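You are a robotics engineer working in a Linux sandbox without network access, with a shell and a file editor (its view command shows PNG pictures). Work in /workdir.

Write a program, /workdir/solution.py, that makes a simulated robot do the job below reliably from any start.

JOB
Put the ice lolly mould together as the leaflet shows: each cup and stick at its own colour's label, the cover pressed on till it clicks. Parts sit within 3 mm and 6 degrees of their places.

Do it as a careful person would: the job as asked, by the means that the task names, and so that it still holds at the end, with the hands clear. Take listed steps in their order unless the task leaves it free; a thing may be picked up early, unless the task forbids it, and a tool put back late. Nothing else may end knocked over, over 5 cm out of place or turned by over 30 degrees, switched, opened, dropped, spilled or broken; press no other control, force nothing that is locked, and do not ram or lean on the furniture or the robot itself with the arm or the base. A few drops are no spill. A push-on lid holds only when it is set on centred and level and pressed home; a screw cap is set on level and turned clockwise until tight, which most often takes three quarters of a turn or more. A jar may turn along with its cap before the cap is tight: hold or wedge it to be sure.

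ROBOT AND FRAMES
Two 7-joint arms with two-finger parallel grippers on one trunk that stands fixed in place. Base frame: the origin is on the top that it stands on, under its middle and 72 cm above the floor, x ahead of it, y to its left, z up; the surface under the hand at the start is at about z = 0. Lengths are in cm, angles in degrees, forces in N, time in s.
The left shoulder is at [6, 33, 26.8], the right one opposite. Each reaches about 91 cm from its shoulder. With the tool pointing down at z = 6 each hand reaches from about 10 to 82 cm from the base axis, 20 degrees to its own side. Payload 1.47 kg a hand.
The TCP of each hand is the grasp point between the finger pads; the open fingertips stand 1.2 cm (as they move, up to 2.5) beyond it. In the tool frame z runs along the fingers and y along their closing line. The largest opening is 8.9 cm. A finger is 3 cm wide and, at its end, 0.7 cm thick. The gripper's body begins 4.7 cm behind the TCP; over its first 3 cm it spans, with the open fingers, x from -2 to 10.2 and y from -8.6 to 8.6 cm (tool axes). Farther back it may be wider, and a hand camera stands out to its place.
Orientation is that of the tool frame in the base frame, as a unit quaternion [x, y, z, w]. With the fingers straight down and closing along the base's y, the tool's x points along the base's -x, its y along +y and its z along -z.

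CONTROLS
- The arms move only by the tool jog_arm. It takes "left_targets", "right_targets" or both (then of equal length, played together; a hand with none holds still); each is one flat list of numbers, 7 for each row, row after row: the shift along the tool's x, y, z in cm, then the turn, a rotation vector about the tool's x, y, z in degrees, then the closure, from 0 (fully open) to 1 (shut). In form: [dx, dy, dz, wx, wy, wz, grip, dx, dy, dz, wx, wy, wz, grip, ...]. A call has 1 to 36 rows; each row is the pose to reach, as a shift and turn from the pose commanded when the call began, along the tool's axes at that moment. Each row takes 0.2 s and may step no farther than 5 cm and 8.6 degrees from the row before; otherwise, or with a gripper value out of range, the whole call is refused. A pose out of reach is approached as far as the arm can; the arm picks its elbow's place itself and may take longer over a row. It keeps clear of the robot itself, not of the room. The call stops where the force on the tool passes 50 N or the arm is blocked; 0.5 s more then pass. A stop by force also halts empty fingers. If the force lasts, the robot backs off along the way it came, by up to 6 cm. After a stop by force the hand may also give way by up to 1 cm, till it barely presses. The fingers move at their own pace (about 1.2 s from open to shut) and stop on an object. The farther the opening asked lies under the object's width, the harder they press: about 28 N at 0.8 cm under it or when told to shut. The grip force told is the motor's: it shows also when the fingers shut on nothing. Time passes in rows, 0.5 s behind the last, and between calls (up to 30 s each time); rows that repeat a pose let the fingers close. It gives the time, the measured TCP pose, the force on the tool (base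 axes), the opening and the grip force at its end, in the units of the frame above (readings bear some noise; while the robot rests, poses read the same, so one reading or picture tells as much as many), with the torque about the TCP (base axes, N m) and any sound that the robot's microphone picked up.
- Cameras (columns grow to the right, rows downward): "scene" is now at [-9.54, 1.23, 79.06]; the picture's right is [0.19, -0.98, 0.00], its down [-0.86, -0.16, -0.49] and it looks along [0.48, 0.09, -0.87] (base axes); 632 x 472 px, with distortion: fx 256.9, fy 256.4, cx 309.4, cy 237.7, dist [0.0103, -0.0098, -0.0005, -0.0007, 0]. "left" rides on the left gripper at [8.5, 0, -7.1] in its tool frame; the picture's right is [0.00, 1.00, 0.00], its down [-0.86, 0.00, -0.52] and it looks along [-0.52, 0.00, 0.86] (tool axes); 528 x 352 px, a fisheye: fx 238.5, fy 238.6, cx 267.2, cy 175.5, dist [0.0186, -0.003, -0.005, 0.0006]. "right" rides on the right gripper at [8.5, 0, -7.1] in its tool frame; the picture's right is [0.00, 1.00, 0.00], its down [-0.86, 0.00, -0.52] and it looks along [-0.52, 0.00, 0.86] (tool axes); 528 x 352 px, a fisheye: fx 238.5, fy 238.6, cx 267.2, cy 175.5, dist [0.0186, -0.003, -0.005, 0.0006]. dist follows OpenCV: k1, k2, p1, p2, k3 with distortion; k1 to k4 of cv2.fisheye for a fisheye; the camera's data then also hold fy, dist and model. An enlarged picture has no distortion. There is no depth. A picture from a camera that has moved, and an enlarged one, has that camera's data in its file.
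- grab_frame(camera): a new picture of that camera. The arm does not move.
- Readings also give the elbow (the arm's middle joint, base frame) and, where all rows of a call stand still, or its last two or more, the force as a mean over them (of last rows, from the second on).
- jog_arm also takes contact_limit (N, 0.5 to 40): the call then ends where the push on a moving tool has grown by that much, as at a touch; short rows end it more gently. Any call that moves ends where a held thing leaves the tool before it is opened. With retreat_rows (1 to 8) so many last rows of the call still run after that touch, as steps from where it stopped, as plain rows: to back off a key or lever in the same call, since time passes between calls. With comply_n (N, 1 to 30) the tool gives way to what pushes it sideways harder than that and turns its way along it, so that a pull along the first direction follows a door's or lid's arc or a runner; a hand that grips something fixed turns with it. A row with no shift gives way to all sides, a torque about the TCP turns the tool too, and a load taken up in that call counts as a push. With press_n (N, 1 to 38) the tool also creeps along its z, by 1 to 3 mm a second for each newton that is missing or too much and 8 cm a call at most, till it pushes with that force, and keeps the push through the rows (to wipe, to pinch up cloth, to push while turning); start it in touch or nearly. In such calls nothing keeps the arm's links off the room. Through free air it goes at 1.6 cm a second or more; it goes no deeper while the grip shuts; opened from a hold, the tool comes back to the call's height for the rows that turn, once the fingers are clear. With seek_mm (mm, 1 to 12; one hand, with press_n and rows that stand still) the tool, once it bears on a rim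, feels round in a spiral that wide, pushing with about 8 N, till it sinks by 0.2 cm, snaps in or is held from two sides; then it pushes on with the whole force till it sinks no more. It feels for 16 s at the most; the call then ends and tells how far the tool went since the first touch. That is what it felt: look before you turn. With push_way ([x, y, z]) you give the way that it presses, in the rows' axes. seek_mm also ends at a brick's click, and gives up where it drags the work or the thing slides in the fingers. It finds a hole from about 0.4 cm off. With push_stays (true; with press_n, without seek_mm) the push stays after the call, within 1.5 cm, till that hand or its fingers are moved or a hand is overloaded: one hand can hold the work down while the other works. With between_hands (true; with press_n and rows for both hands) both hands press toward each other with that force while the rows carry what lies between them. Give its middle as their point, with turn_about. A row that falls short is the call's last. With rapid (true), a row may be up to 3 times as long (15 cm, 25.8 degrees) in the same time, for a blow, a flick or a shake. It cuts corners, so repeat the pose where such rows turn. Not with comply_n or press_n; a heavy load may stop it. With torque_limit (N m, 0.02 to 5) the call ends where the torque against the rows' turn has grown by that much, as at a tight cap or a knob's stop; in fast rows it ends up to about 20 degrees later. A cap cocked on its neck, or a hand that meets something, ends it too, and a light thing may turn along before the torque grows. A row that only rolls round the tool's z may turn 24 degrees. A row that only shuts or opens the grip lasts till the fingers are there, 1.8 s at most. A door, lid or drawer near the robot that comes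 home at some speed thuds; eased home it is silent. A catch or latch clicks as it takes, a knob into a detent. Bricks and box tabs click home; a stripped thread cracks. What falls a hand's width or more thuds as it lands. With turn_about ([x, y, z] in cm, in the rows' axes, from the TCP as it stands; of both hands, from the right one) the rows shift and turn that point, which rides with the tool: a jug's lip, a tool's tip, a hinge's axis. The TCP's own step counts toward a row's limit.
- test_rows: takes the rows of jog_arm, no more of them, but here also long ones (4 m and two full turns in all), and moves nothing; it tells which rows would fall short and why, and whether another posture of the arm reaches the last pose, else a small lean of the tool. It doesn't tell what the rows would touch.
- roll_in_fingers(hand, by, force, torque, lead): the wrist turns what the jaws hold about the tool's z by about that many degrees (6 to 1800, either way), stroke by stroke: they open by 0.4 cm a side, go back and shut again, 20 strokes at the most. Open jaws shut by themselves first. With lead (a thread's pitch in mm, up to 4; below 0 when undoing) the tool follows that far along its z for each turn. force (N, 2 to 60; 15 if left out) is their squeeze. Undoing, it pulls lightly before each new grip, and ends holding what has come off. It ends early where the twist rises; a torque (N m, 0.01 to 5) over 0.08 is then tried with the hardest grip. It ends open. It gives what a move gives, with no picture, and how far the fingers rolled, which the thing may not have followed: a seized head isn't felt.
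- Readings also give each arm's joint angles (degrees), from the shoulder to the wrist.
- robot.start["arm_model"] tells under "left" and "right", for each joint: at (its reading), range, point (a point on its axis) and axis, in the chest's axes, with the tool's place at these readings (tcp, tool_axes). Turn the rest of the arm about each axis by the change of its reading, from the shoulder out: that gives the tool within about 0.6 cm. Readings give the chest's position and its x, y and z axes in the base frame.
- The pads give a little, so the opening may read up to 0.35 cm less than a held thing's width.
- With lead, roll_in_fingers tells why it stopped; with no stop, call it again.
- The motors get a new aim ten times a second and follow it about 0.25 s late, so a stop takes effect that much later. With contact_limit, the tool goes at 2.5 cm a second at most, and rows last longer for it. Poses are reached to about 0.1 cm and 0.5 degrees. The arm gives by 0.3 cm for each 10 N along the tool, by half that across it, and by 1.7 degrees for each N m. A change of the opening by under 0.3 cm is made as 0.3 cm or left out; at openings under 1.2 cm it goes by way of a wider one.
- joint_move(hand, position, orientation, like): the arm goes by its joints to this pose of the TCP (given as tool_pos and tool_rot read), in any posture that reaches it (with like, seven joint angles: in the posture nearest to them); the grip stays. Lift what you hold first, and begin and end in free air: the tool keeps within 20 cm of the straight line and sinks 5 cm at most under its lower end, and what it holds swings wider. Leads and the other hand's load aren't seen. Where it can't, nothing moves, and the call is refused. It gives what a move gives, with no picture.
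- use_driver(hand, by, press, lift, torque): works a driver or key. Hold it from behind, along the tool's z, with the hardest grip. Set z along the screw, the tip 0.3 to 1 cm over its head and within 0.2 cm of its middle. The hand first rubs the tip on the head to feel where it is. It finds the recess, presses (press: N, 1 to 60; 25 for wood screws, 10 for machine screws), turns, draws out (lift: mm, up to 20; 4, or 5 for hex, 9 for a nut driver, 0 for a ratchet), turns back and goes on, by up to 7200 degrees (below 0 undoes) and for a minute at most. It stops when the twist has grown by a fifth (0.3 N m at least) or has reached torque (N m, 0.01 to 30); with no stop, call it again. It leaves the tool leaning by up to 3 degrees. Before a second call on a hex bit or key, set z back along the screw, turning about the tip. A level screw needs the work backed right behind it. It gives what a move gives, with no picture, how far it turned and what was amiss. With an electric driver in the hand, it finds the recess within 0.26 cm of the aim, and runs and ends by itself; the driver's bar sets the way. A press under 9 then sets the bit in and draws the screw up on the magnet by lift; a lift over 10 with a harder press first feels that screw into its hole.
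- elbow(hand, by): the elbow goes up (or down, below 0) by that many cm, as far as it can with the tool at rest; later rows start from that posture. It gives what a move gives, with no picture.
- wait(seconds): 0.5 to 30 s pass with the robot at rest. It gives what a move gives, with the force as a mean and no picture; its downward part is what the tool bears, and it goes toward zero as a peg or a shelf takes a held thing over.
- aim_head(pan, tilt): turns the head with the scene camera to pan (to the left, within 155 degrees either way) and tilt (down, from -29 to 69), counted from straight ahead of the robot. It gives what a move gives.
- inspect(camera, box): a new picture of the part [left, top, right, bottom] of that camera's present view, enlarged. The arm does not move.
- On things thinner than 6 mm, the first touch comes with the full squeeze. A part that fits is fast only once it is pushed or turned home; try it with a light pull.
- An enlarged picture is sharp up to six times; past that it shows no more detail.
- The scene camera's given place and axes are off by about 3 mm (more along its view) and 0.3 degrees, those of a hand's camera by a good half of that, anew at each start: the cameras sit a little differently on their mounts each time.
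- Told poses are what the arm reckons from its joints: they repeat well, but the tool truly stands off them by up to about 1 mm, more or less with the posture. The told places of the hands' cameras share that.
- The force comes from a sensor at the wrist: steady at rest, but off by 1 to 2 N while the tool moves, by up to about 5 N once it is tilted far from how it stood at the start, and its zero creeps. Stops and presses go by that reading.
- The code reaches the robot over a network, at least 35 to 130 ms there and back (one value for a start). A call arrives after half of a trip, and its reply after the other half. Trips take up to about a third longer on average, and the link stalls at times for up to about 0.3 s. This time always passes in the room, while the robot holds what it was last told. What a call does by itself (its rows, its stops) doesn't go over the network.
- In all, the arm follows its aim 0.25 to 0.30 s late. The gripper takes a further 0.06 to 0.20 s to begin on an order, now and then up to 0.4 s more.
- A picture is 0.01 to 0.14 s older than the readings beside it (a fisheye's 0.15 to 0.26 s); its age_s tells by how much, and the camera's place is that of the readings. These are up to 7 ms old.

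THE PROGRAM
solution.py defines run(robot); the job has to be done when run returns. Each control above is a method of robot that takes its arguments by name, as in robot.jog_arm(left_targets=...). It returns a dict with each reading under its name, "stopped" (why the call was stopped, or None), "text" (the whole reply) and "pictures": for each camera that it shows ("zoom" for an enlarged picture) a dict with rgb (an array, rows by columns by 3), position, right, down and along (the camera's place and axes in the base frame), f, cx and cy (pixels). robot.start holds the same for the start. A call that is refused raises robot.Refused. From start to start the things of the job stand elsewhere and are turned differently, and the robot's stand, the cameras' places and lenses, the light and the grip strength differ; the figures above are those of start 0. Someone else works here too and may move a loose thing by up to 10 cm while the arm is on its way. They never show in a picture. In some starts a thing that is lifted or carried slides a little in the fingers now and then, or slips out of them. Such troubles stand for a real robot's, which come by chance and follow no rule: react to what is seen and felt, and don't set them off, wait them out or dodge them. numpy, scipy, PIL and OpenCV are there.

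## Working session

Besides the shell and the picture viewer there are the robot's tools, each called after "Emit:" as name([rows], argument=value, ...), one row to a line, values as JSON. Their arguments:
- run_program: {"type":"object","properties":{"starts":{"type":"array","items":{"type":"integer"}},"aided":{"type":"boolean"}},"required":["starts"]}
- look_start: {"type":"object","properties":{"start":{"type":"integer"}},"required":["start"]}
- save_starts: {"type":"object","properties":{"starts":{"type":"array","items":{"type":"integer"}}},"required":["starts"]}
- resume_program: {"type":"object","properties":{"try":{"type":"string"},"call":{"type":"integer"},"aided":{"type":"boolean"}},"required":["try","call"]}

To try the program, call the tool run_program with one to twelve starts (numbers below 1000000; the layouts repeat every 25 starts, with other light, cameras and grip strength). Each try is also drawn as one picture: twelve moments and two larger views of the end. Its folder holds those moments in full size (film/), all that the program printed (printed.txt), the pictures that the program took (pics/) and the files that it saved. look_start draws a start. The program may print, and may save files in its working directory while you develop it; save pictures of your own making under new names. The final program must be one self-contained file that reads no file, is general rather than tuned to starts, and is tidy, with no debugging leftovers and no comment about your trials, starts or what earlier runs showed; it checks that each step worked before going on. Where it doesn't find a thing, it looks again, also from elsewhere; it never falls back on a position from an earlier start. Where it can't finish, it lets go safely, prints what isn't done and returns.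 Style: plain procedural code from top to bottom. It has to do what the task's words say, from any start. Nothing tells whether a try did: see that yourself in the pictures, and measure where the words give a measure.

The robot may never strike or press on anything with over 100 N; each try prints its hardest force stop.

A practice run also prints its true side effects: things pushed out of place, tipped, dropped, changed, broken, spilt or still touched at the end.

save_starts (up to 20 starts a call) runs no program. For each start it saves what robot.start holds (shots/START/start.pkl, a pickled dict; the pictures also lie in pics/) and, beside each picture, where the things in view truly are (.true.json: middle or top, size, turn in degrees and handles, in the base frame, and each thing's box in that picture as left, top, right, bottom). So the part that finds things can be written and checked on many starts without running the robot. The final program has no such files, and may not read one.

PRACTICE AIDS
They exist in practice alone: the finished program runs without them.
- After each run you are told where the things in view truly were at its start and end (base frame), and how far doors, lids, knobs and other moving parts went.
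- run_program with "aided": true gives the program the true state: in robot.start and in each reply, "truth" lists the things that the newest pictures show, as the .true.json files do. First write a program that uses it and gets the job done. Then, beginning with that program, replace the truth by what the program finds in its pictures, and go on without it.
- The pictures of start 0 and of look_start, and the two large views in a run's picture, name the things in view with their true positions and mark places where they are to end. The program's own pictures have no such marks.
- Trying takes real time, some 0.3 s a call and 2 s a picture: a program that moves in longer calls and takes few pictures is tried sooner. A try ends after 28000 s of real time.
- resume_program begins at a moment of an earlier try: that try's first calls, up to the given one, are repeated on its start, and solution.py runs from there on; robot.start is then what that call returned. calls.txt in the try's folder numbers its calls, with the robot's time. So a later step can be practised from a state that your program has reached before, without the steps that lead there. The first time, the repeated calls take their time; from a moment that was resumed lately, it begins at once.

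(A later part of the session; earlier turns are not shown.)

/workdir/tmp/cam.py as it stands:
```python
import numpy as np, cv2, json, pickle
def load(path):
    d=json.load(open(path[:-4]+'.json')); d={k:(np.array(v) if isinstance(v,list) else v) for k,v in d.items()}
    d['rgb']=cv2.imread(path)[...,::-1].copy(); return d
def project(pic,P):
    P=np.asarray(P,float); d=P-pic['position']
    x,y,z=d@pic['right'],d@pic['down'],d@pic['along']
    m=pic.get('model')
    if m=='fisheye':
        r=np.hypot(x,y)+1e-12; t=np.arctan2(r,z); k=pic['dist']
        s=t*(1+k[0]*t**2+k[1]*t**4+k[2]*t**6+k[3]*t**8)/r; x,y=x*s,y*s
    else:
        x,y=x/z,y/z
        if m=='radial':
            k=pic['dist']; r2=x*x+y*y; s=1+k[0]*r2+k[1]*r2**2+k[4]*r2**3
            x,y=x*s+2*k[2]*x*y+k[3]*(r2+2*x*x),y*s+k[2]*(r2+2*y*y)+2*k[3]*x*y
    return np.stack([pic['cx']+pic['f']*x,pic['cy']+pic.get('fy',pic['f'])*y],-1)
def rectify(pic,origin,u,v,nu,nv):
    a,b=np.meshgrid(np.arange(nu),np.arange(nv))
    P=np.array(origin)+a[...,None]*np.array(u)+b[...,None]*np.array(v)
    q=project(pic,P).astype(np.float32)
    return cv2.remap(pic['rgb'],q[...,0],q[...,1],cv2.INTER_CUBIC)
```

View /workdir/tmp/a.png

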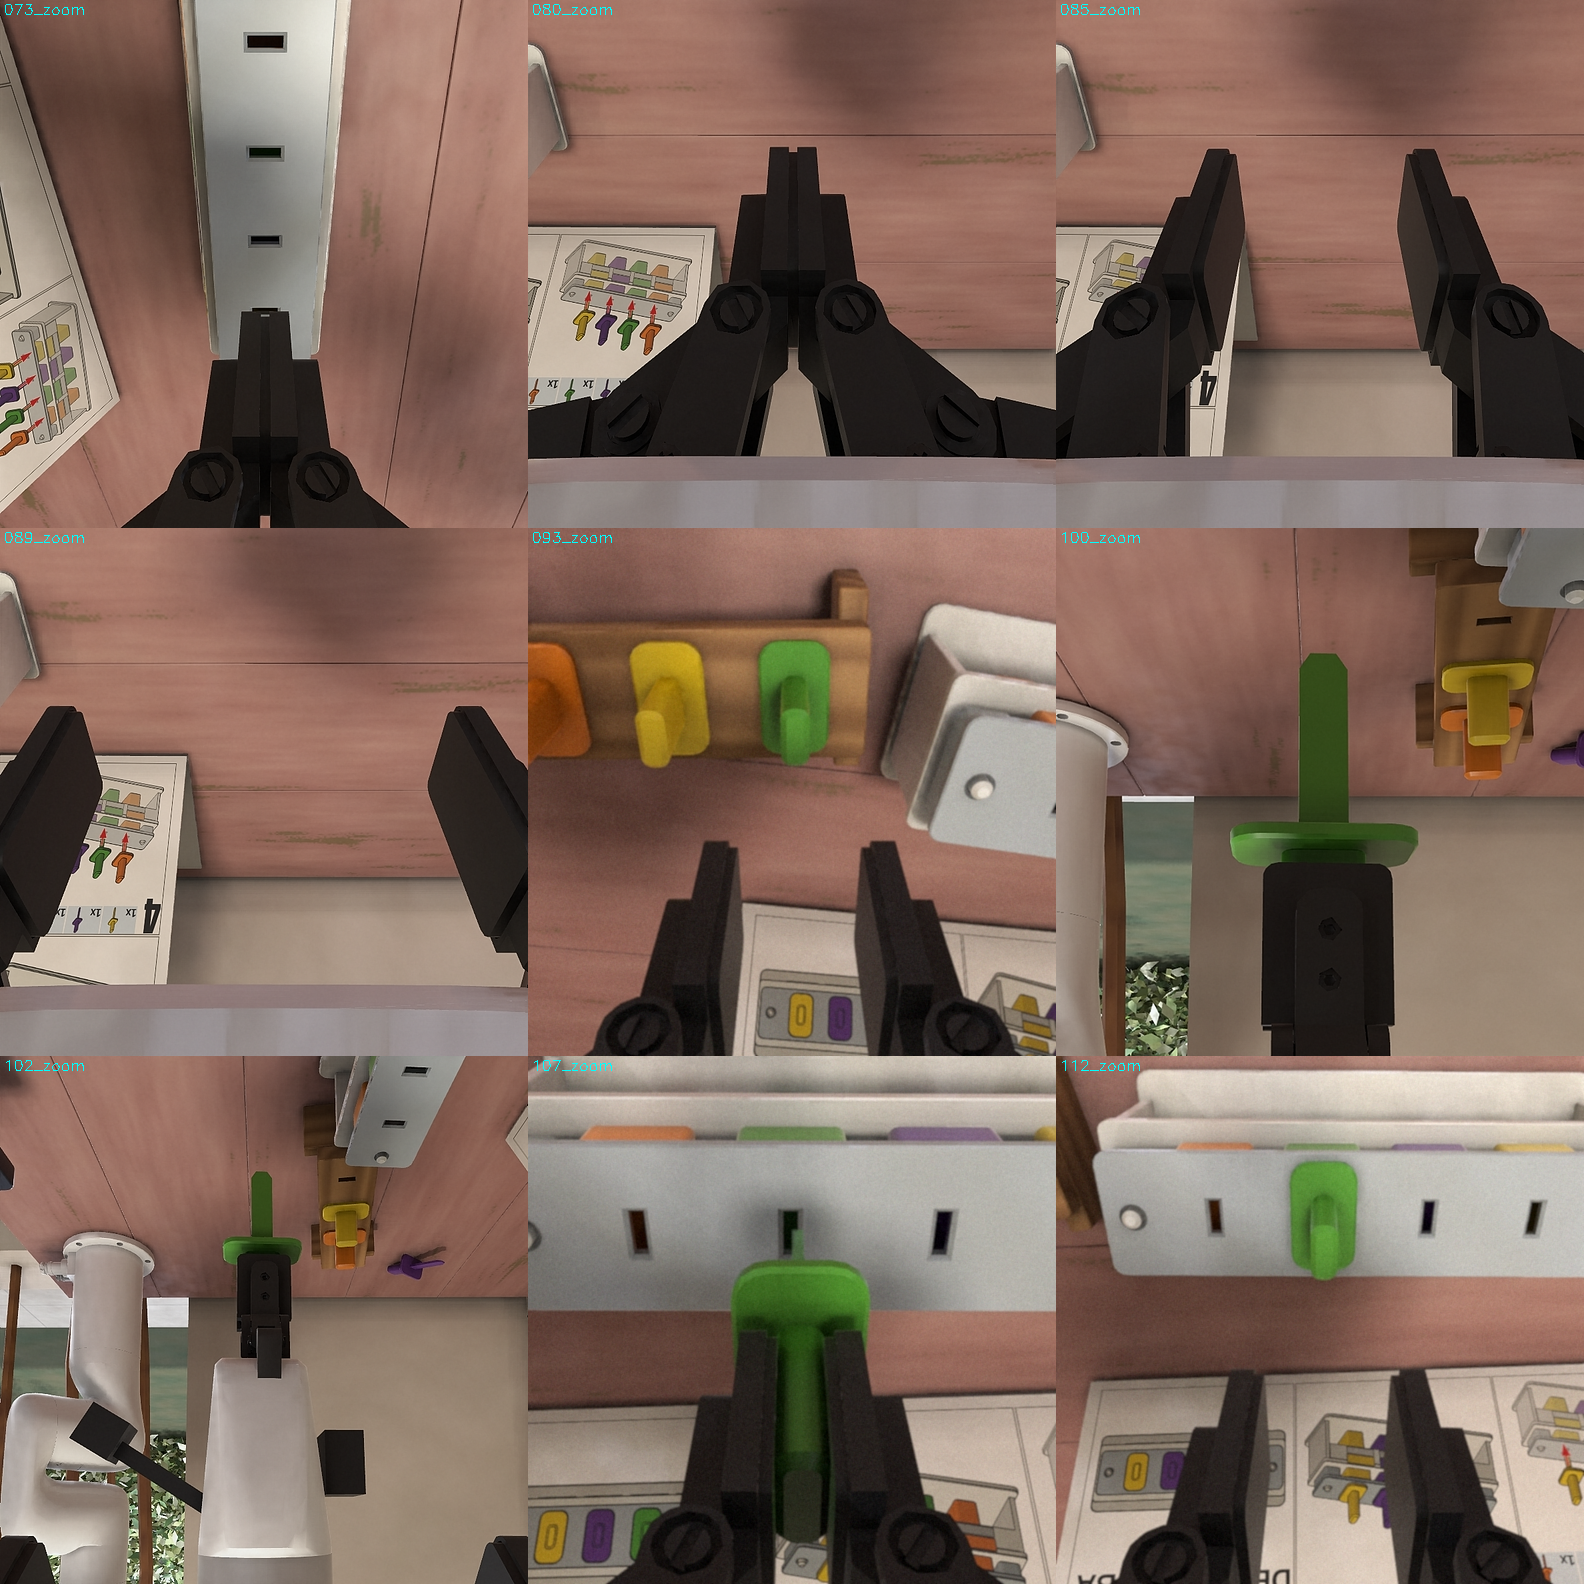

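```bash
cd /workdir
cat > tmp/meas.py <<'E'
import sys; sys.path.insert(0,'tmp')
from cam import *
def grid(im,x0,y0,s):
    im=im.copy()
    for x in range(int(np.ceil(x0)),int(x0+im.shape[1]/s)+1):
        u=int(round((x-x0)*s)); cv2.line(im,(u,0),(u,im.shape[0]),(0,200,255),1) if x%2==0 else None; cv2.putText(im,str(x),(u+1,10),0,.35,(0,0,255),1)
    for y in range(int(np.ceil(y0)),int(y0+im.shape[0]/s)+1):
        v=int(round((y-y0)*s)); cv2.line(im,(0,v),(im.shape[1],v),(0,200,255),1) if y%2==0 else None; cv2.putText(im,str(y),(0,v-1),0,.35,(0,0,255),1)
    return im
def plane(path,o,u,v,x0,x1,y0,y1,s=50):
    pic=load(path); u=np.array(u,float); v=np.array(v,float)
    return grid(rectify(pic,np.array(o)+u*x0+v*y0,u/s,v/s,int((x1-x0)*s),int((y1-y0)*s)),x0,y0,s)
if __name__=='__main__':
    a=np.radians(-15); ax=[np.cos(a),np.sin(a),0]; ay=np.array([-np.sin(a),np.cos(a),0]); o=np.array([39.6,9.4,0])
    P='runs/005_start0/pics/'
    ims=[plane(P+'002_zoom.png',o+[0,0,7],ax,ay,-14,14,-5,5),plane(P+'007_zoom.png',o-3.4*ay,ax,[0,0,-1],-14,14,-8.5,1.5)]
    a=np.radians(-85); ax=[np.cos(a),np.sin(a),0]; ay=np.array([-np.sin(a),np.cos(a),0]); o=np.array([49.4,-14.1,0])
    ims.append(plane(P+'049_zoom.png',o+[0,0,5.8],ax,ay,-14,14,-5,4))
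    cv2.imwrite('tmp/a.png',np.vstack(ims)[...,::-1])
    P='runs/009_start1/pics/'
    ims=[plane(P+'100_zoom.png',[28,7.4,25],[1,0,0],[0,0,1],-4,4,-10,4,60),plane(P+'102_zoom.png',[28,7.4,25],[1,0,0],[0,0,1],-13,8,-4,24,30)]
    cv2.imwrite('tmp/b.png',np.hstack(ims)[...,::-1])
E
python3 tmp/meas.py
```

```text
(no output)
```

View /workdir/tmp/a.png

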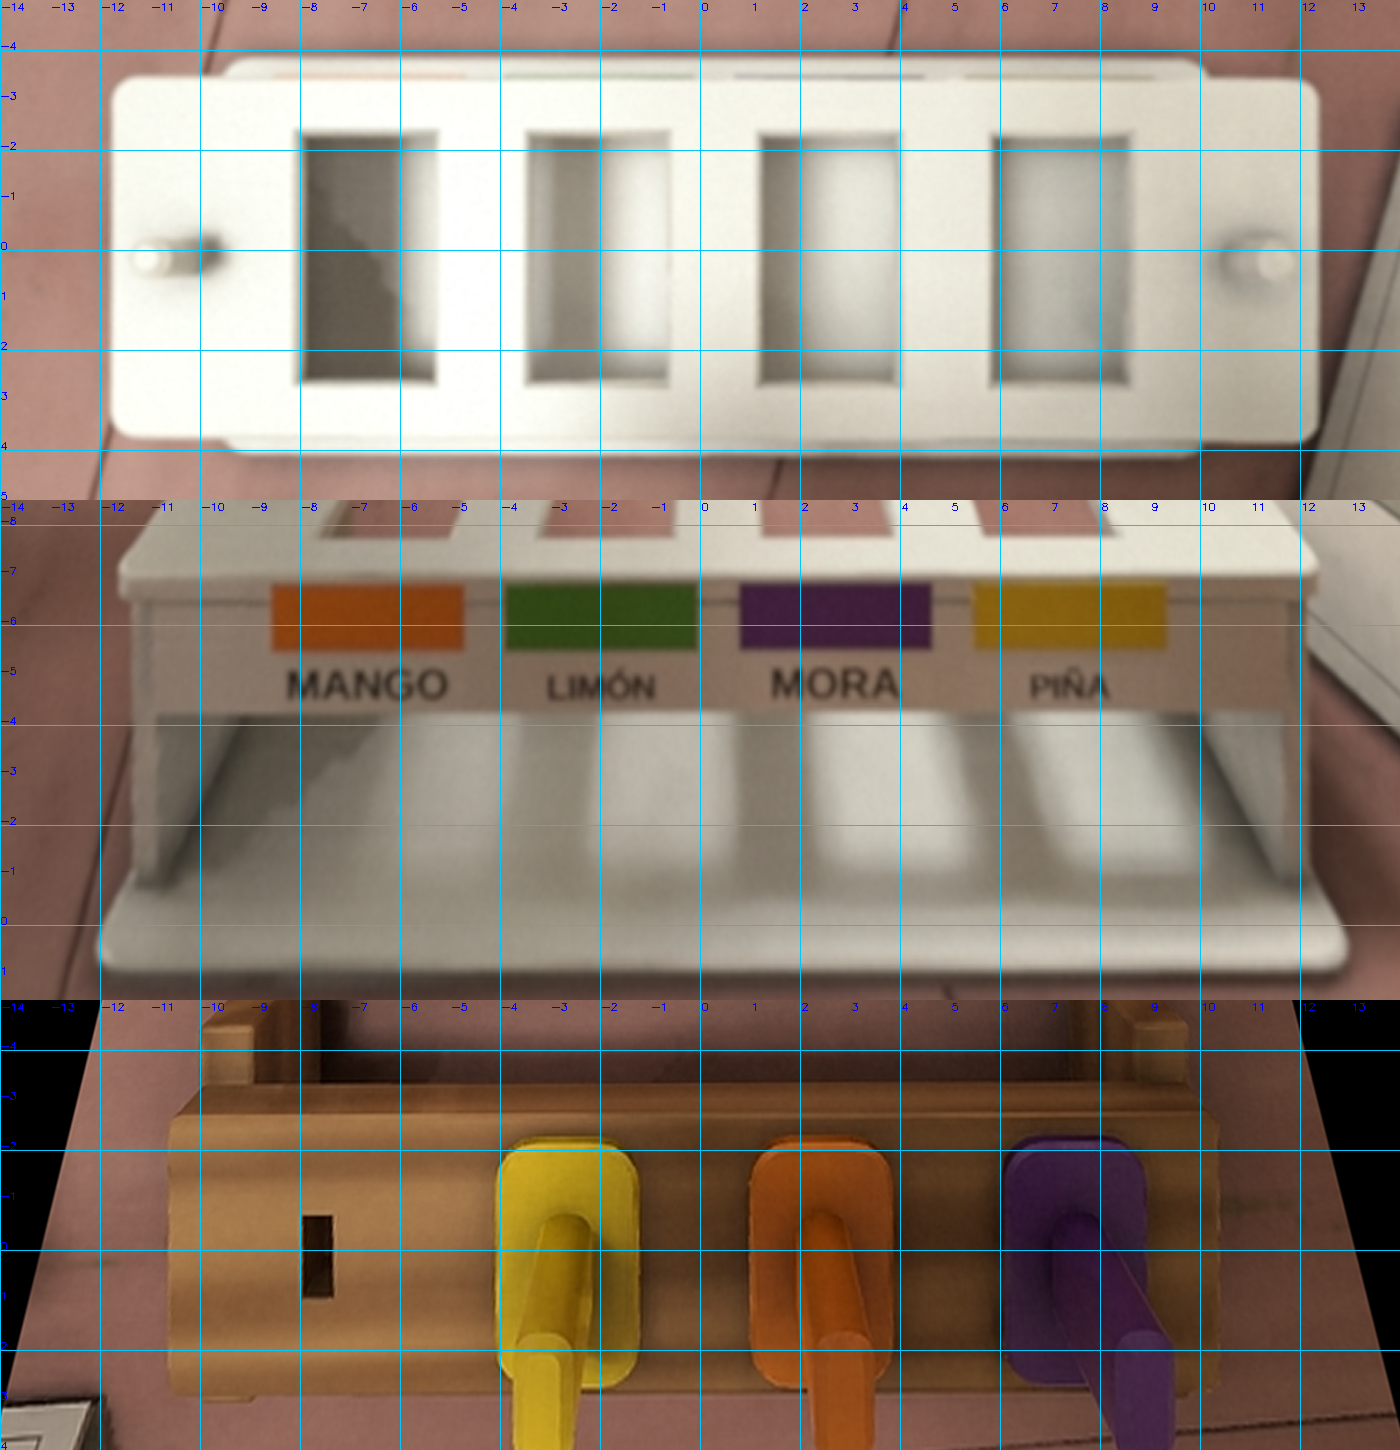

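View /workdir/tmp/b.png

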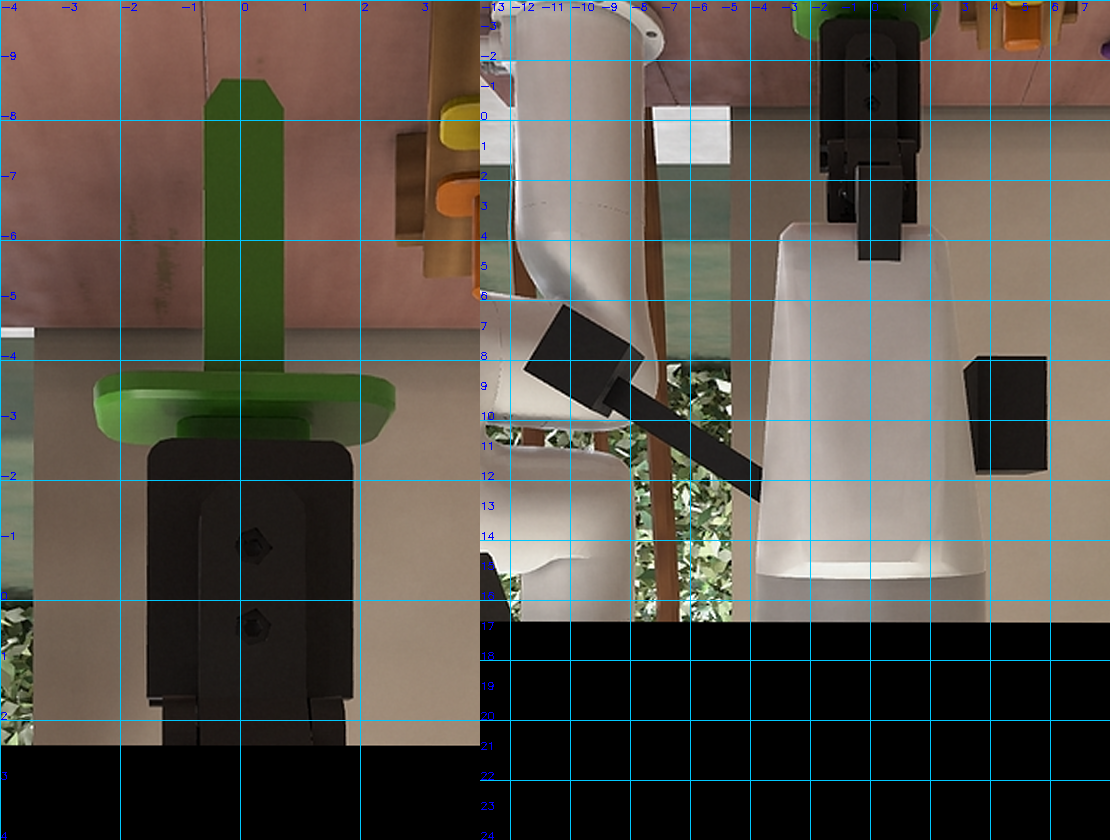

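```bash
mkdir -p /workdir/src; cd /workdir
cat > src/p1_shapes.py <<'E'
"""Puts the ice lolly mould together: cups into the rack, cover on, sticks in.

Lengths are in cm and angles in degrees. A pose is a 4 x 4 matrix in the base frame.
"""
import itertools

import cv2
import numpy as np
from scipy.spatial import ConvexHull
from scipy.spatial.transform import Rotation

# ---------------------------------------------------------------- poses

UP = np.array([0.0, 0.0, 1.0])


def shift(x=0.0, y=0.0, z=0.0):
    pose = np.eye(4)
    pose[:3, 3] = x, y, z
    return pose


def turn(x=0.0, y=0.0, z=0.0):
    """The pose that turns by this rotation vector."""
    pose = np.eye(4)
    pose[:3, :3] = Rotation.from_rotvec([x, y, z], degrees=True).as_matrix()
    return pose


def inverse(pose):
    return np.linalg.inv(pose)


def carry(pose, points):
    return np.asarray(points, float) @ pose[:3, :3].T + pose[:3, 3]


def turn_of(pose):
    return Rotation.from_matrix(pose[:3, :3]).as_rotvec(degrees=True)


def apart(a, b):
    """The distance and the angle between two poses."""
    step = inverse(a) @ b
    return np.linalg.norm(step[:3, 3]), np.linalg.norm(turn_of(step))


def heading(vector):
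    return np.degrees(np.arctan2(vector[1], vector[0]))


def slope(vector):
    """The angle between a unit vector and the vertical."""
    return np.degrees(np.arccos(np.clip(vector[2], -1, 1)))


def on_table(x, y, yaw):
    return shift(x, y) @ turn(z=yaw)


# ---------------------------------------------------------------- shapes of the parts


def ring(half_x, half_y, radius, z, x=0.0, y=0.0):
    """The corners of a level rounded rectangle, anticlockwise."""
    corners = []
    for quarter, (sx, sy) in enumerate(((1, 1), (-1, 1), (-1, -1), (1, -1))):
        for angle in np.radians(90 * quarter + np.array([0, 30, 60, 90] if radius else [0])):
            corners.append([x + sx * (half_x - radius) + radius * np.cos(angle),
                            y + sy * (half_y - radius) + radius * np.sin(angle), z])
    return np.array(corners)


def solid(*rings):
    """A convex body, as its corners and its bounding planes."""
    points = np.vstack(rings)
    return {'points': points, 'planes': np.unique(ConvexHull(points).equations.round(4), axis=0)}


def slab(half_x, half_y, radius, low, high, x=0.0, y=0.0, bevel=0.0):
    levels = ((low, bevel), (low + bevel, 0), (high - bevel, 0), (high, bevel))
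    return solid(*[ring(half_x - b, half_y - b, max(radius - b, 0), z, x, y) for z, b in levels])


def block(half_x, half_y, low, high, x=0.0, y=0.0):
    """A box that the arms keep clear of: its centre and its half sizes."""
    return shift(x, y, (low + high) / 2), np.array([half_x, half_y, (high - low) / 2])


COLOURS = ('yellow', 'purple', 'green', 'orange')
HOLES = (-6.9, -2.3, 2.3, 6.9)
PINS = (-10.4, 10.4)
STAND_SLOTS = (-7.5, -2.5, 2.5, 7.5)
RACK_TOP, COVER_TOP, STAND_TOP = 7.0, 1.95, 5.8
CUP_RIM, CUP_TOP = 6.2, 7.6
BLADE, GUARD_TOP, STICK_TOP = 5.2, 5.6, 9.2
LABEL_Y, LABEL_Z = -3.62, 6.15

# solids: convex pieces; loops: rims of holes in the top face; blocks: boxes to keep clear of.
SHAPES = {
    'rack': {
        'solids': [slab(12.0, 3.6, 0.6, 6.5, RACK_TOP, bevel=0.05), slab(12.0, 4.8, 0.9, 0, 0.4, bevel=0.05)]
        + [slab(0.25, 3.4, 0, 0.4, 6.5, x=x) for x in (-11.55, 11.55)]
        + [slab(0.4, 0.4, 0.39, RACK_TOP - 0.2, 9.4, x=x, bevel=0.15) for x in PINS],
        'loops': [ring(1.43, 2.53, 0, RACK_TOP, x=x) for x in HOLES],
        'blocks': [block(12.0, 3.6, 0, RACK_TOP), block(12.0, 4.8, 0, 0.4)]
        + [block(0.4, 0.4, RACK_TOP, 9.4, x=x) for x in PINS]},
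    'cover': {
        'solids': [slab(11.7, 2.8, 0.6, 1.45, COVER_TOP, bevel=0.05)]
        + [slab(1.1, 2.4, 0.4, 0, 1.45, x=x) for x in PINS],
        'loops': [ring(0.38, 0.88, 0, COVER_TOP, x=x) for x in HOLES]
        + [ring(0.23, 0.73, 0, COVER_TOP - 0.15, x=x) for x in HOLES]
        + [ring(0.6, 0.6, 0.59, COVER_TOP, x=x) for x in PINS],
        'blocks': [block(11.7, 2.8, 0, COVER_TOP)]},
    'cup': {
        'solids': [slab(1.65, 2.75, 0.4, CUP_RIM, CUP_TOP, bevel=0.05),
                   solid(ring(1.0, 2.1, 0.3, 0), ring(1.25, 2.35, 0.3, CUP_RIM))],
        'loops': [],
        'blocks': [block(1.65, 2.75, CUP_RIM, CUP_TOP), block(1.2, 2.3, 0, CUP_RIM)]},
    'stick': {
        'solids': [slab(1.4, 2.4, 0.9, BLADE, GUARD_TOP, bevel=0.05),
                   solid(ring(0.5, 1.1, 0.4, GUARD_TOP), ring(0.5, 1.1, 0.4, STICK_TOP - 0.15),
                         ring(0.35, 0.95, 0.25, STICK_TOP)),
                   solid(ring(0.08, 0.35, 0, 0), ring(0.15, 0.65, 0, 0.5), ring(0.15, 0.65, 0, BLADE))],
        'loops': [],
        'blocks': [block(1.4, 2.4, BLADE, GUARD_TOP), block(0.5, 1.1, GUARD_TOP, STICK_TOP),
                   block(0.15, 0.65, 0, BLADE)]},
    'stand': {
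        'solids': [slab(10.5, 2.8, 0, 4.6, STAND_TOP)]
        + [slab(0.6, 2.6, 0, 0, 4.6, x=x) for x in (-9.9, 9.9)]
        + [slab(0.6, 4.0, 0, 0, 1.2, x=x) for x in (-9.9, 9.9)],
        'loops': [ring(0.31, 0.81, 0, STAND_TOP, x=x) for x in STAND_SLOTS],
        'blocks': [block(10.5, 2.8, 0, STAND_TOP)] + [block(0.6, 4.0, 0, 1.2, x=x) for x in (-9.9, 9.9)]},
    'leaflet': {
        'solids': [solid(ring(21.0, 9.65, 0, 0), ring(21.0, 0.05, 0, 26.5, y=1.0))],
        'loops': [],
        'blocks': []},
}

# ---------------------------------------------------------------- shape of a hand

OPEN = 8.9


def tip_reach(opening):
    """How far the fingertips stand beyond the TCP; they swing on links 5.5 cm long."""
    return np.sqrt(5.5 ** 2 - ((opening - 1.8) / 2) ** 2) - 3.0


def finger_shape(opening):
    """Both fingers in the tool frame: the plates, then the ribs on their backs."""
    tip, upright = tip_reach(opening), turn(x=90)
    layers = ((1.6, 2.1, 0.4, 0.2, 0.7, 2.1), (1.5, 2.0, 0.4, 0.0, 0.2, 2.1), (0.8, 2.6, 0.6, 0.7, 1.45, 3.4))
    return {'loops': [], 'solids': [
        solid(*[carry(upright, ring(hx, hz, radius, side * (opening / 2 + depth), y=tip - back))
                for depth in (inner, outer)])
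        for hx, hz, radius, inner, outer, back in layers for side in (-1, 1)]}
E
cat > src/p2_vision.py <<'E'

# ---------------------------------------------------------------- pictures


def project(picture, points):
    """The pixels at which points of the base frame show."""
    offset = np.asarray(points, float) - picture['position']
    x, y, z = (offset @ picture[axis] for axis in ('right', 'down', 'along'))
    k = picture.get('dist')
    if picture.get('model') == 'fisheye':
        radius = np.hypot(x, y) + 1e-9
        angle = np.arctan2(radius, z)
        scale = angle * np.polyval([k[3], k[2], k[1], k[0], 1], angle ** 2) / radius
        x, y = x * scale, y * scale
    else:
        x, y = x / np.maximum(z, 0.1), y / np.maximum(z, 0.1)
        if k is not None:
            r2 = np.minimum(x * x + y * y, 3.0)
            scale = np.polyval([k[4], k[1], k[0], 1], r2)
            x, y = (x * scale + 2 * k[2] * x * y + k[3] * (r2 + 2 * x * x),
                    y * scale + 2 * k[3] * x * y + k[2] * (r2 + 2 * y * y))
    return np.stack([picture['cx'] + picture['f'] * x, picture['cy'] + picture.get('fy', picture['f']) * y], -1)


def in_frame(picture, pixels, margin=2):
    rows, columns = picture['rgb'].shape[:2]
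    inside = ((pixels >= margin) & (pixels <= [columns - 1 - margin, rows - 1 - margin])).all(-1)
    if picture.get('model') == 'fisheye':
        inside &= np.linalg.norm(pixels - [picture['cx'], picture['cy']], axis=-1) < 0.48 * columns - margin
    return inside


def read(image, pixels):
    """The image's values at a two-dimensional array of pixels."""
    pixels = np.clip(pixels, -1e4, 1e4).astype(np.float32)
    return cv2.remap(image, pixels[..., 0], pixels[..., 1], cv2.INTER_LINEAR)
E
cat > tmp/dev.py <<'E'
import sys,json,pickle,glob,time,os
sys.path.insert(0,'/workdir/tmp')
for f in sorted(glob.glob('/workdir/src/p[0-9]*.py')): exec(compile(open(f).read(),f,'exec'))
from cam import load, rectify
def truth_things(s):
    T={}
    for c in ['scene','left','right']:
        for t in json.load(open(f'/workdir/shots/{s}/pics/000_{c}.true.json'))['things']: T[t['name']]=t
    return true_poses(T.values())
def true_poses(things):
    out={}
    for t in things:
        w=t['name'].split(); kind=w[-1]; name=(w[0]+' '+kind) if kind in('cup','stick') else kind
        out[name]=shift(*t['centre'])@turn(z=t['yaw'])@turn(y=-t['tilt'])@shift(z=-t['size'][2]/2)
        if t['tilt']==0: out[name][2,3]=t['foot_top_z'][0]
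    return out
def start_of(s): return pickle.load(open(f'/workdir/shots/{s}/start.pkl','rb'))
def draw_hulls(im,pic,shape,pose,col=(0,255,255),k=1):
    for s in shape['solids']:
        px=(project(pic,carry(pose,s['points']))+.5)*k-.5
        cv2.polylines(im,[np.round(cv2.convexHull(px.astype(np.float32))*16).astype(np.int32)],True,col,1,cv2.LINE_AA,4)
    for l in shape['loops']:
        cv2.polylines(im,[np.round(((project(pic,carry(pose,l))+.5)*k-.5)*16).astype(np.int32)],True,col,1,cv2.LINE_AA,4)
def montage(ims,n,out='/workdir/tmp/a.png'):
    h=max(i.shape[0] for i in ims); w=max(i.shape[1] for i in ims); o=[]
    for i in ims:
        c=np.zeros((h,w,3),np.uint8); c[:i.shape[0],:i.shape[1]]=i; o.append(c)
    while len(o)%n: o.append(o[0]*0)
    cv2.imwrite(out,np.vstack([np.hstack(o[i:i+n]) for i in range(0,len(o),n)])[...,::-1])
E
cat > tmp/t1.py <<'E'
exec(open('/workdir/tmp/dev.py').read())
import collections
stats=collections.defaultdict(list)
for s in range(25):
    st=start_of(s); T=truth_things(s)
    for c in ('scene','left','right'):
        pic=st['pictures'][c]; im=cv2.GaussianBlur(pic['rgb'].astype(np.float32),(0,0),.7)+4
        L=np.log(im); a=L[...,0]-L[...,1]; b=L[...,2]-L[...,1]
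        m=(a>.2)&(a<.6)&(b>-.3)&(b<.05)&(im[...,1]>40)
        ta,tb,tl=np.median(a[m]),np.median(b[m]),np.median(L[...,1][m])
        stats['TABLE'+c].append((ta,tb,tl))
        for n,p in T.items():
            kind=n.split()[-1]
            pts={'cup':[[0,0,5],[0,2.4,7.6],[0,0,7.6]],'stick':[[0,0,7]],'rack':[[0,0,7],[4.6,0,7]],'cover':[[0,0,1.95],[4.6,0,1.95]],'stand':[[0,0,5.8],[5,0,5.8]],'leaflet':[[19.5,-9,1]]}[kind]
            if c=='scene' and kind in('stick','stand'): continue
            for q in project(pic,carry(p,pts)):
                if in_frame(pic,q):
                    u,v=np.round(q).astype(int); stats[n].append((a[v,u]-ta,b[v,u]-tb,L[v,u,1]-tl))
for n,v in sorted(stats.items()):
    v=np.array(v); print(f'{n:14s}',len(v),*[np.round(np.percentile(v[:,i],[5,20,50,80,95]),2) for i in range(3)])
E
python3 tmp/t1.py
```

```text
TABLEleft      25 [0.28 0.31 0.33 0.35 0.36] [-0.19 -0.15 -0.12 -0.11 -0.08] [4.54 4.59 4.65 4.72 4.79]
TABLEright     25 [0.31 0.32 0.33 0.34 0.35] [-0.18 -0.15 -0.13 -0.12 -0.11] [4.53 4.56 4.66 4.69 4.73]
TABLEscene     25 [0.31 0.33 0.33 0.36 0.37] [-0.17 -0.15 -0.13 -0.11 -0.1 ] [4.4  4.49 4.58 4.66 4.75]
cover          90 [-0.34 -0.34 -0.33 -0.33 -0.32] [0.08 0.08 0.09 0.1  0.11] [0.39 0.51 0.54 0.57 0.73]
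green cup      192 [-1.14 -1.03 -0.8  -0.69 -0.44] [-1.62 -1.37 -0.96 -0.69 -0.36] [-1.2  -0.89 -0.36 -0.02  0.19]
green stick    49 [-0.82 -0.78 -0.75 -0.67 -0.63] [-1.42 -1.32 -1.06 -0.94 -0.6 ] [-0.49 -0.39 -0.12 -0.01  0.41]
leaflet        74 [-0.25 -0.25 -0.24 -0.23 -0.21] [0.   0.01 0.02 0.03 0.04] [0.07 0.22 0.3  0.4  0.46]
orange cup     145 [0.18 0.24 0.38 0.46 0.58] [-1.76 -1.51 -1.08 -0.69 -0.45] [-1.63 -0.97 -0.48 -0.14  0.1 ]
orange stick   48 [0.25 0.29 0.39 0.43 0.46] [-1.67 -1.54 -1.32 -0.97 -0.76] [-0.63 -0.55 -0.44 -0.03  0.14]
purple cup     161 [0.08 0.18 0.34 0.53 0.65] [0.37 0.71 0.86 1.25 1.38] [-2.74 -2.31 -1.38 -0.79 -0.42]
purple stick   45 [0.12 0.16 0.23 0.33 0.37] [0.64 0.74 0.79 0.84 0.86] [-1.36 -1.16 -0.83 -0.64 -0.44]
rack           142 [-0.3  -0.29 -0.28 -0.27 -0.25] [0.   0.03 0.04 0.05 0.06] [0.3  0.38 0.53 0.68 0.81]
stand          97 [-0.12 -0.01  0.02  0.19  0.38] [-1.45 -0.94 -0.35 -0.27 -0.24] [-0.42 -0.3  -0.17  0.06  0.35]
yellow cup     175 [-0.16 -0.13 -0.1  -0.07 -0.02] [-2.46 -1.99 -1.44 -0.96 -0.39] [-0.41 -0.25  0.12  0.36  0.53]
yellow stick   49 [-0.15 -0.09 -0.07  0.05  0.08] [-2.42 -2.08 -1.84 -1.6  -1.14] [-0.33 -0.21 -0.01  0.11  0.51]
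```

```bash
cd /workdir; cat >> src/p2_vision.py <<'E'


def ramp(values, zero, one):
    return np.clip((values - zero) / (one - zero), 0, 1)


def tint(picture, name):
    """A map of how well each pixel matches a colour; it is kept with the picture."""
    if name not in picture:
        rgb = cv2.GaussianBlur(picture['rgb'].astype(np.float32), (0, 0), 0.8)
        hue, saturation, value = cv2.split(cv2.cvtColor(rgb + 3, cv2.COLOR_RGB2HSV))
        red, green, blue = cv2.split(np.log(rgb + 8))
        if name in HUES:
            (first, low, high, last), (pale, rich) = HUES[name]
            picture[name] = (ramp(hue, first, low) * ramp(hue, last, high)
                             * ramp(saturation, pale, rich) * ramp(value, 10, 22))
        else:
            picture[name] = {'dark': ramp(value, 90, 40), 'light': blue, 'red': red - green,
                             'grey': 2 * (green - red) + 0.5 * blue, 'wood': 2 * (green - blue)}[name]
    return picture[name]


HUES = {'yellow': ((34, 41, 60, 68), (0.35, 0.6)), 'purple': ((235, 255, 310, 335), (0.15, 0.35)),
        'green': ((62, 78, 125, 145), (0.2, 0.4)), 'orange': ((8, 15, 29, 36), (0.52, 0.78))}

# ---------------------------------------------------------------- fitting a shape to its edges


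def screened(eye, points, things, short=0.35):
    """Which lines of sight meet one of the (shape, pose) things at least `short` before their points."""
    hidden = np.zeros(len(points), bool)
    for shape, pose in things:
        back = inverse(pose)
        origin = carry(back, eye)
        rays = carry(back, points) - origin
        end = 1 - short / np.linalg.norm(rays, axis=1)
        for body in shape['solids']:
            normals, offsets = body['planes'][:, :3], body['planes'][:, 3]
            rate = rays @ normals.T + 1e-12
            meet = -(normals @ origin + offsets) / rate
            enter, leave = np.where(rate < 0, meet, 0).max(1), np.where(rate > 0, meet, np.inf).min(1)
            hidden |= enter < np.minimum(leave, end)
    return hidden


def edge_points(picture, shape, pose, others):
    """Points on the shape's visible edges, in its own frame, each with its outward direction."""
    eye = carry(inverse(pose), picture['position'])
    lines = [(loop, False) for loop in shape['loops'] if eye[2] > loop[0, 2]]
    for body in shape['solids']:
        rays = body['points'] - eye
        toward = (rays / np.linalg.norm(rays, axis=1, keepdims=True)).mean(0)
        flat = rays @ np.linalg.svd(toward[None])[2][1:].T / (rays @ toward)[:, None]
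        lines.append((body['points'][cv2.convexHull(flat.astype(np.float32), returnPoints=False).ravel()], True))
    points, outward, is_rim = [], [], []
    for line, rim in lines:
        steps = np.roll(line, -1, 0) - line
        pixels = project(picture, carry(pose, line))
        lengths = np.minimum(np.linalg.norm(np.roll(pixels, -1, 0) - pixels, axis=1), 600) + 1e-6
        marks = np.arange(2, lengths.sum(), np.clip(lengths.sum() / 40, 2.5, 7))
        index = np.searchsorted(np.cumsum(lengths), marks)
        share = 1 - (np.cumsum(lengths)[index] - marks) / lengths[index]
        on_line = line[index] + share[:, None] * steps[index]
        across = np.cross(steps[index], on_line - eye)
        across /= np.linalg.norm(across, axis=1, keepdims=True) + 1e-12
        points.append(on_line)
        outward.append(across * np.sign((across * (on_line - line.mean(0))).sum(1, keepdims=True)))
        is_rim.append(np.full(len(marks), rim))
    points, outward, is_rim = np.vstack(points), np.vstack(outward), np.concatenate(is_rim)
    world, beside = carry(pose, points), carry(pose, points + 0.08 * outward)
    keep = in_frame(picture, project(picture, world), 4)
    keep &= ~np.where(is_rim, screened(picture['position'], beside, [(shape, pose)], -1e3),
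                      screened(picture['position'], world, [(shape, pose)], 0.5))
    for side in (-0.12, 0.12):
        keep &= ~screened(picture['position'], carry(pose, points + side * outward), others)
    return points[keep], outward[keep]


def edge_offsets(picture, pixels, normals, window, colour):
    """How far along its normal the likeliest edge lies from each pixel, and how clear it is."""
    steps = np.arange(-int(2.5 * window) - 4, int(2.5 * window) + 5)
    sideways = normals[:, ::-1] * [1.5, -1.5]
    lanes = [pixels[:, None] + k * sideways[:, None] + steps[:, None] * normals[:, None] for k in (-1, 0, 1)]
    rgb = picture['rgb'].astype(np.float32)
    blur = max(0.8, window / 6)
    profile = cv2.GaussianBlur(sum(read(rgb, lane) for lane in lanes) / 3, (2 * int(3 * blur) + 1, 1), blur)
    strength = np.linalg.norm(np.gradient(profile, axis=1), axis=2) * blur
    clear = strength / (strength + 5)
    if colour:
        match, gap = sum(read(tint(picture, colour), lane) for lane in lanes) / 3, int(2.5 + blur)
        clear *= ramp(np.roll(match, gap, 1) - np.roll(match, -gap, 1), 0.05, 0.5)
    clear *= (strength >= np.roll(strength, 1, 1)) & (strength > np.roll(strength, -1, 1))
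    best = 3 + np.argmax((clear * np.exp(-0.5 * (steps / window) ** 2))[:, 3:-3], 1)
    rows = np.arange(len(pixels))
    before, peak, after = (strength[rows, best + k] for k in (-1, 0, 1))
    fraction = np.clip(0.5 * (after - before) / (2 * peak - before - after + 1e-6), -0.5, 0.5)
    return steps[best] + fraction, clear[rows, best]


def fit(picture, shape, pose, frame, spread, colour=None, others=(), reach=0.6):
    """Moves a shape onto its edges in the picture.

    It may shift along and turn about the axes of `frame` by about the six values of `spread`, and the edges
    are sought `reach` far. Gives the new pose and the share of its visible edges that were found.
    """
    scale = picture['f'] / np.linalg.norm(pose[:3, 3] - picture['position'])
    stiffness = np.diag(1 / np.square(spread))
    change, moved, found = np.zeros(6), pose, 0.0
    for window in np.geomspace(max(reach * scale, 3), 1.6, 6):
        points, outward = edge_points(picture, shape, moved, others)
        if len(points) < 15:
            return pose, 0.0
        for _ in range(3):
            world = carry(moved, points)
            pixels = project(picture, world)
            rates = np.stack([project(picture, world + 0.01 * axis) - pixels for axis in np.eye(3)], 2) / 0.01
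            normals = np.einsum('nij,nj->ni', rates, outward @ moved[:3, :3].T)
            normals /= np.linalg.norm(normals, axis=1, keepdims=True) + 1e-9
            offsets, clear = edge_offsets(picture, pixels, normals, window, colour)
            pull = np.einsum('ni,nij->nj', normals, rates)
            lever = world - carry(frame, change[:3])
            rows = np.hstack([pull @ frame[:3, :3], np.radians(np.cross(lever, pull)) @ frame[:3, :3]])
            step = np.zeros(6)
            for _ in range(3):
                weights = clear / (1 + ((offsets - rows @ step) / (0.6 * window)) ** 2) * 40 / window / len(points)
                step = np.linalg.solve(rows.T * weights @ rows + stiffness,
                                       rows.T * weights @ offsets - stiffness @ change)
            change += step
            moved = frame @ shift(*change[:3]) @ turn(*change[3:]) @ inverse(frame) @ pose
        found = np.mean((np.abs(offsets - rows @ step) < 1.0 + 0.025 * scale) & (clear > 0.3))
    return moved, float(found)


def fit_resting(picture, shape, pose, colour=None, others=(), reach=0.6, height=0.1):
    """Fits a thing that rests on something level: it may slide and turn about the vertical."""
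    return fit(picture, shape, pose, shift(*pose[:3, 3]), [3, 3, height, 0.15, 0.15, 20], colour, others, reach)
E
python3 - <<'E'
p='/workdir/src/p1_shapes.py'
s=open(p).read()
s=s.replace("'loops': [ring(1.43, 2.53, 0, RACK_TOP, x=x) for x in HOLES],","'loops': [ring(11.97, 3.57, 0.6, RACK_TOP)] + [ring(1.43, 2.53, 0, RACK_TOP, x=x) for x in HOLES],")
s=s.replace("'loops': [ring(0.38, 0.88, 0, COVER_TOP, x=x) for x in HOLES]","'loops': [ring(11.65, 2.75, 0.55, COVER_TOP)] + [ring(0.38, 0.88, 0, COVER_TOP, x=x) for x in HOLES]")
open(p,'w').write(s)
E
cat >> tmp/dev.py <<'E'
def show_fit(pic,shape,pose,colour=None,others=(),k=1):
    im=cv2.resize(pic['rgb'],None,fx=k,fy=k,interpolation=cv2.INTER_CUBIC)
    pts,out=edge_points(pic,shape,pose,others)
    if len(pts)==0: return im
    px=project(pic,carry(pose,pts)); n=project(pic,carry(pose,pts+.01*out))-px; n/=np.linalg.norm(n,axis=1,keepdims=True)
    off,cl=edge_offsets(pic,px,n,3,colour)
    for p,o,c,nn in zip(px,off,cl,n):
        col=(0,255,255) if abs(o)<1.5 and c>.3 else (255,0,0) if c>.3 else (0,0,255)
        cv2.circle(im,tuple(np.round(((p+.5)*k-.5)*16).astype(int)),16,col,-1,cv2.LINE_AA,4)
    return im
def tool_of(pic):
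    R=np.stack([pic['right'],pic['down'],pic['along']],1); C=np.array([[0,1,0],[-.8557,0,-.5175],[-.5175,0,.8557]]).T
    T=np.eye(4); T[:3,:3]=R@C.T; T[:3,3]=pic['position']-T[:3,:3]@[8.5,0,-7.1]; return T
def desc(p): return f'{np.round(p[:3,3],2)} yaw {heading(p[:3,0]):.2f} tilt {slope(p[:3,2]):.2f}'
E
cat > tmp/t2.py <<'E'
exec(open('/workdir/tmp/dev.py').read())
T0,T1=truth_things(0),truth_things(1)
L=[('005_start0',n,'rack',T0) for n in ('002','007','009','011')]+[('005_start0',n,'green stick',T0) for n in ('036','047')]+[('005_start0','051','orange stick',T0),('005_start0','051','stand',T0)]
L+=[('007_start1',n,'cover',T1) for n in ('009','014')]+[('007_start1',n,'yellow cup',T1) for n in ('021','024','026')]
ims=[]
for run,n,name,T in L:
    pic=load(f'runs/{run}/pics/{n}_zoom.png'); kind=name.split()[-1]; col=name.split()[0] if ' ' in name else None
    t=time.time(); p,q=fit_resting(pic,SHAPES[kind],T[name],col,height=.3)
    print(n,name,desc(p),'| true',desc(T[name]),round(q,2),round(time.time()-t,2))
    ims.append(show_fit(pic,SHAPES[kind],p,col))
for n,w in (('080',0),('085',4.47),('089',8.88)):
    pic=load(f'runs/009_start1/pics/{n}_zoom.png'); T=tool_of(pic); sh=finger_shape(w)
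    p,q=fit(pic,sh,T,T,[.3,.3,.3,.2,.2,.2],'dark',reach=.4); print(n,(inverse(T)@p)[:3,3],q); ims.append(show_fit(pic,sh,p,'dark'))
montage(ims,4)
E
python3 tmp/t2.py
```

```text
002 rack [39.92  9.49  0.21] yaw -14.85 tilt 0.02 | true [39.6  9.4  0. ] yaw -15.00 tilt 0.00 0.93 0.05
007 rack [39.9   9.07  0.31] yaw -14.74 tilt 0.03 | true [39.6  9.4  0. ] yaw -15.00 tilt 0.00 0.7 0.05
009 rack [39.54  9.38  0.12] yaw -15.13 tilt 0.03 | true [39.6  9.4  0. ] yaw -15.00 tilt 0.00 0.95 0.05
011 rack [39.62  9.32  0.13] yaw -15.38 tilt 0.03 | true [39.6  9.4  0. ] yaw -15.00 tilt 0.00 0.87 0.05
036 green stick [30.29 -5.97  2.74] yaw -152.23 tilt 104.03 | true [30.14 -6.1   2.71] yaw -152.00 tilt 104.00 0.99 0.05
047 green stick [30.31 -5.95  2.74] yaw -152.14 tilt 104.01 | true [30.14 -6.1   2.71] yaw -152.00 tilt 104.00 0.79 0.03
051 orange stick [ 49.72 -16.53   0.55] yaw -85.28 tilt 0.02 | true [ 49.6 -16.6   0.6] yaw -85.00 tilt 0.00 0.78 0.02
051 stand [ 4.936e+01 -1.402e+01 -1.000e-02] yaw -85.55 tilt 0.02 | true [ 49.4 -14.1   0. ] yaw -85.00 tilt 0.00 0.52 0.03
009 cover [19.91  9.7   0.18] yaw 109.89 tilt 0.01 | true [19.7  9.5  0. ] yaw 110.00 tilt 0.00 0.92 0.05
014 cover [19.87  9.75  0.14] yaw 109.98 tilt 0.05 | true [19.7  9.5  0. ] yaw 110.00 tilt 0.00 0.98 0.06
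021 yellow cup [39.16 52.88  0.39] yaw -42.43 tilt 0.03 | true [39.4 52.9  0. ] yaw -43.00 tilt 0.00 0.68 0.03
024 yellow cup [39.67 52.83  0.48] yaw -42.42 tilt 0.08 | true [39.4 52.9  0. ] yaw -43.00 tilt 0.00 0.88 0.03
026 yellow cup [39.32 52.77  0.54] yaw -42.69 tilt 0.11 | true [39.4 52.9  0. ] yaw -43.00 tilt 0.00 0.79 0.03
080 [-0.78576828  0.00795504 -0.21107689] 0.38461538461538464
085 [ 0.05409012  0.00698618 -0.42602158] 0.4618834080717489
089 [ 0.06266931  0.00837906 -0.33964321] 0.8629032258064516
```

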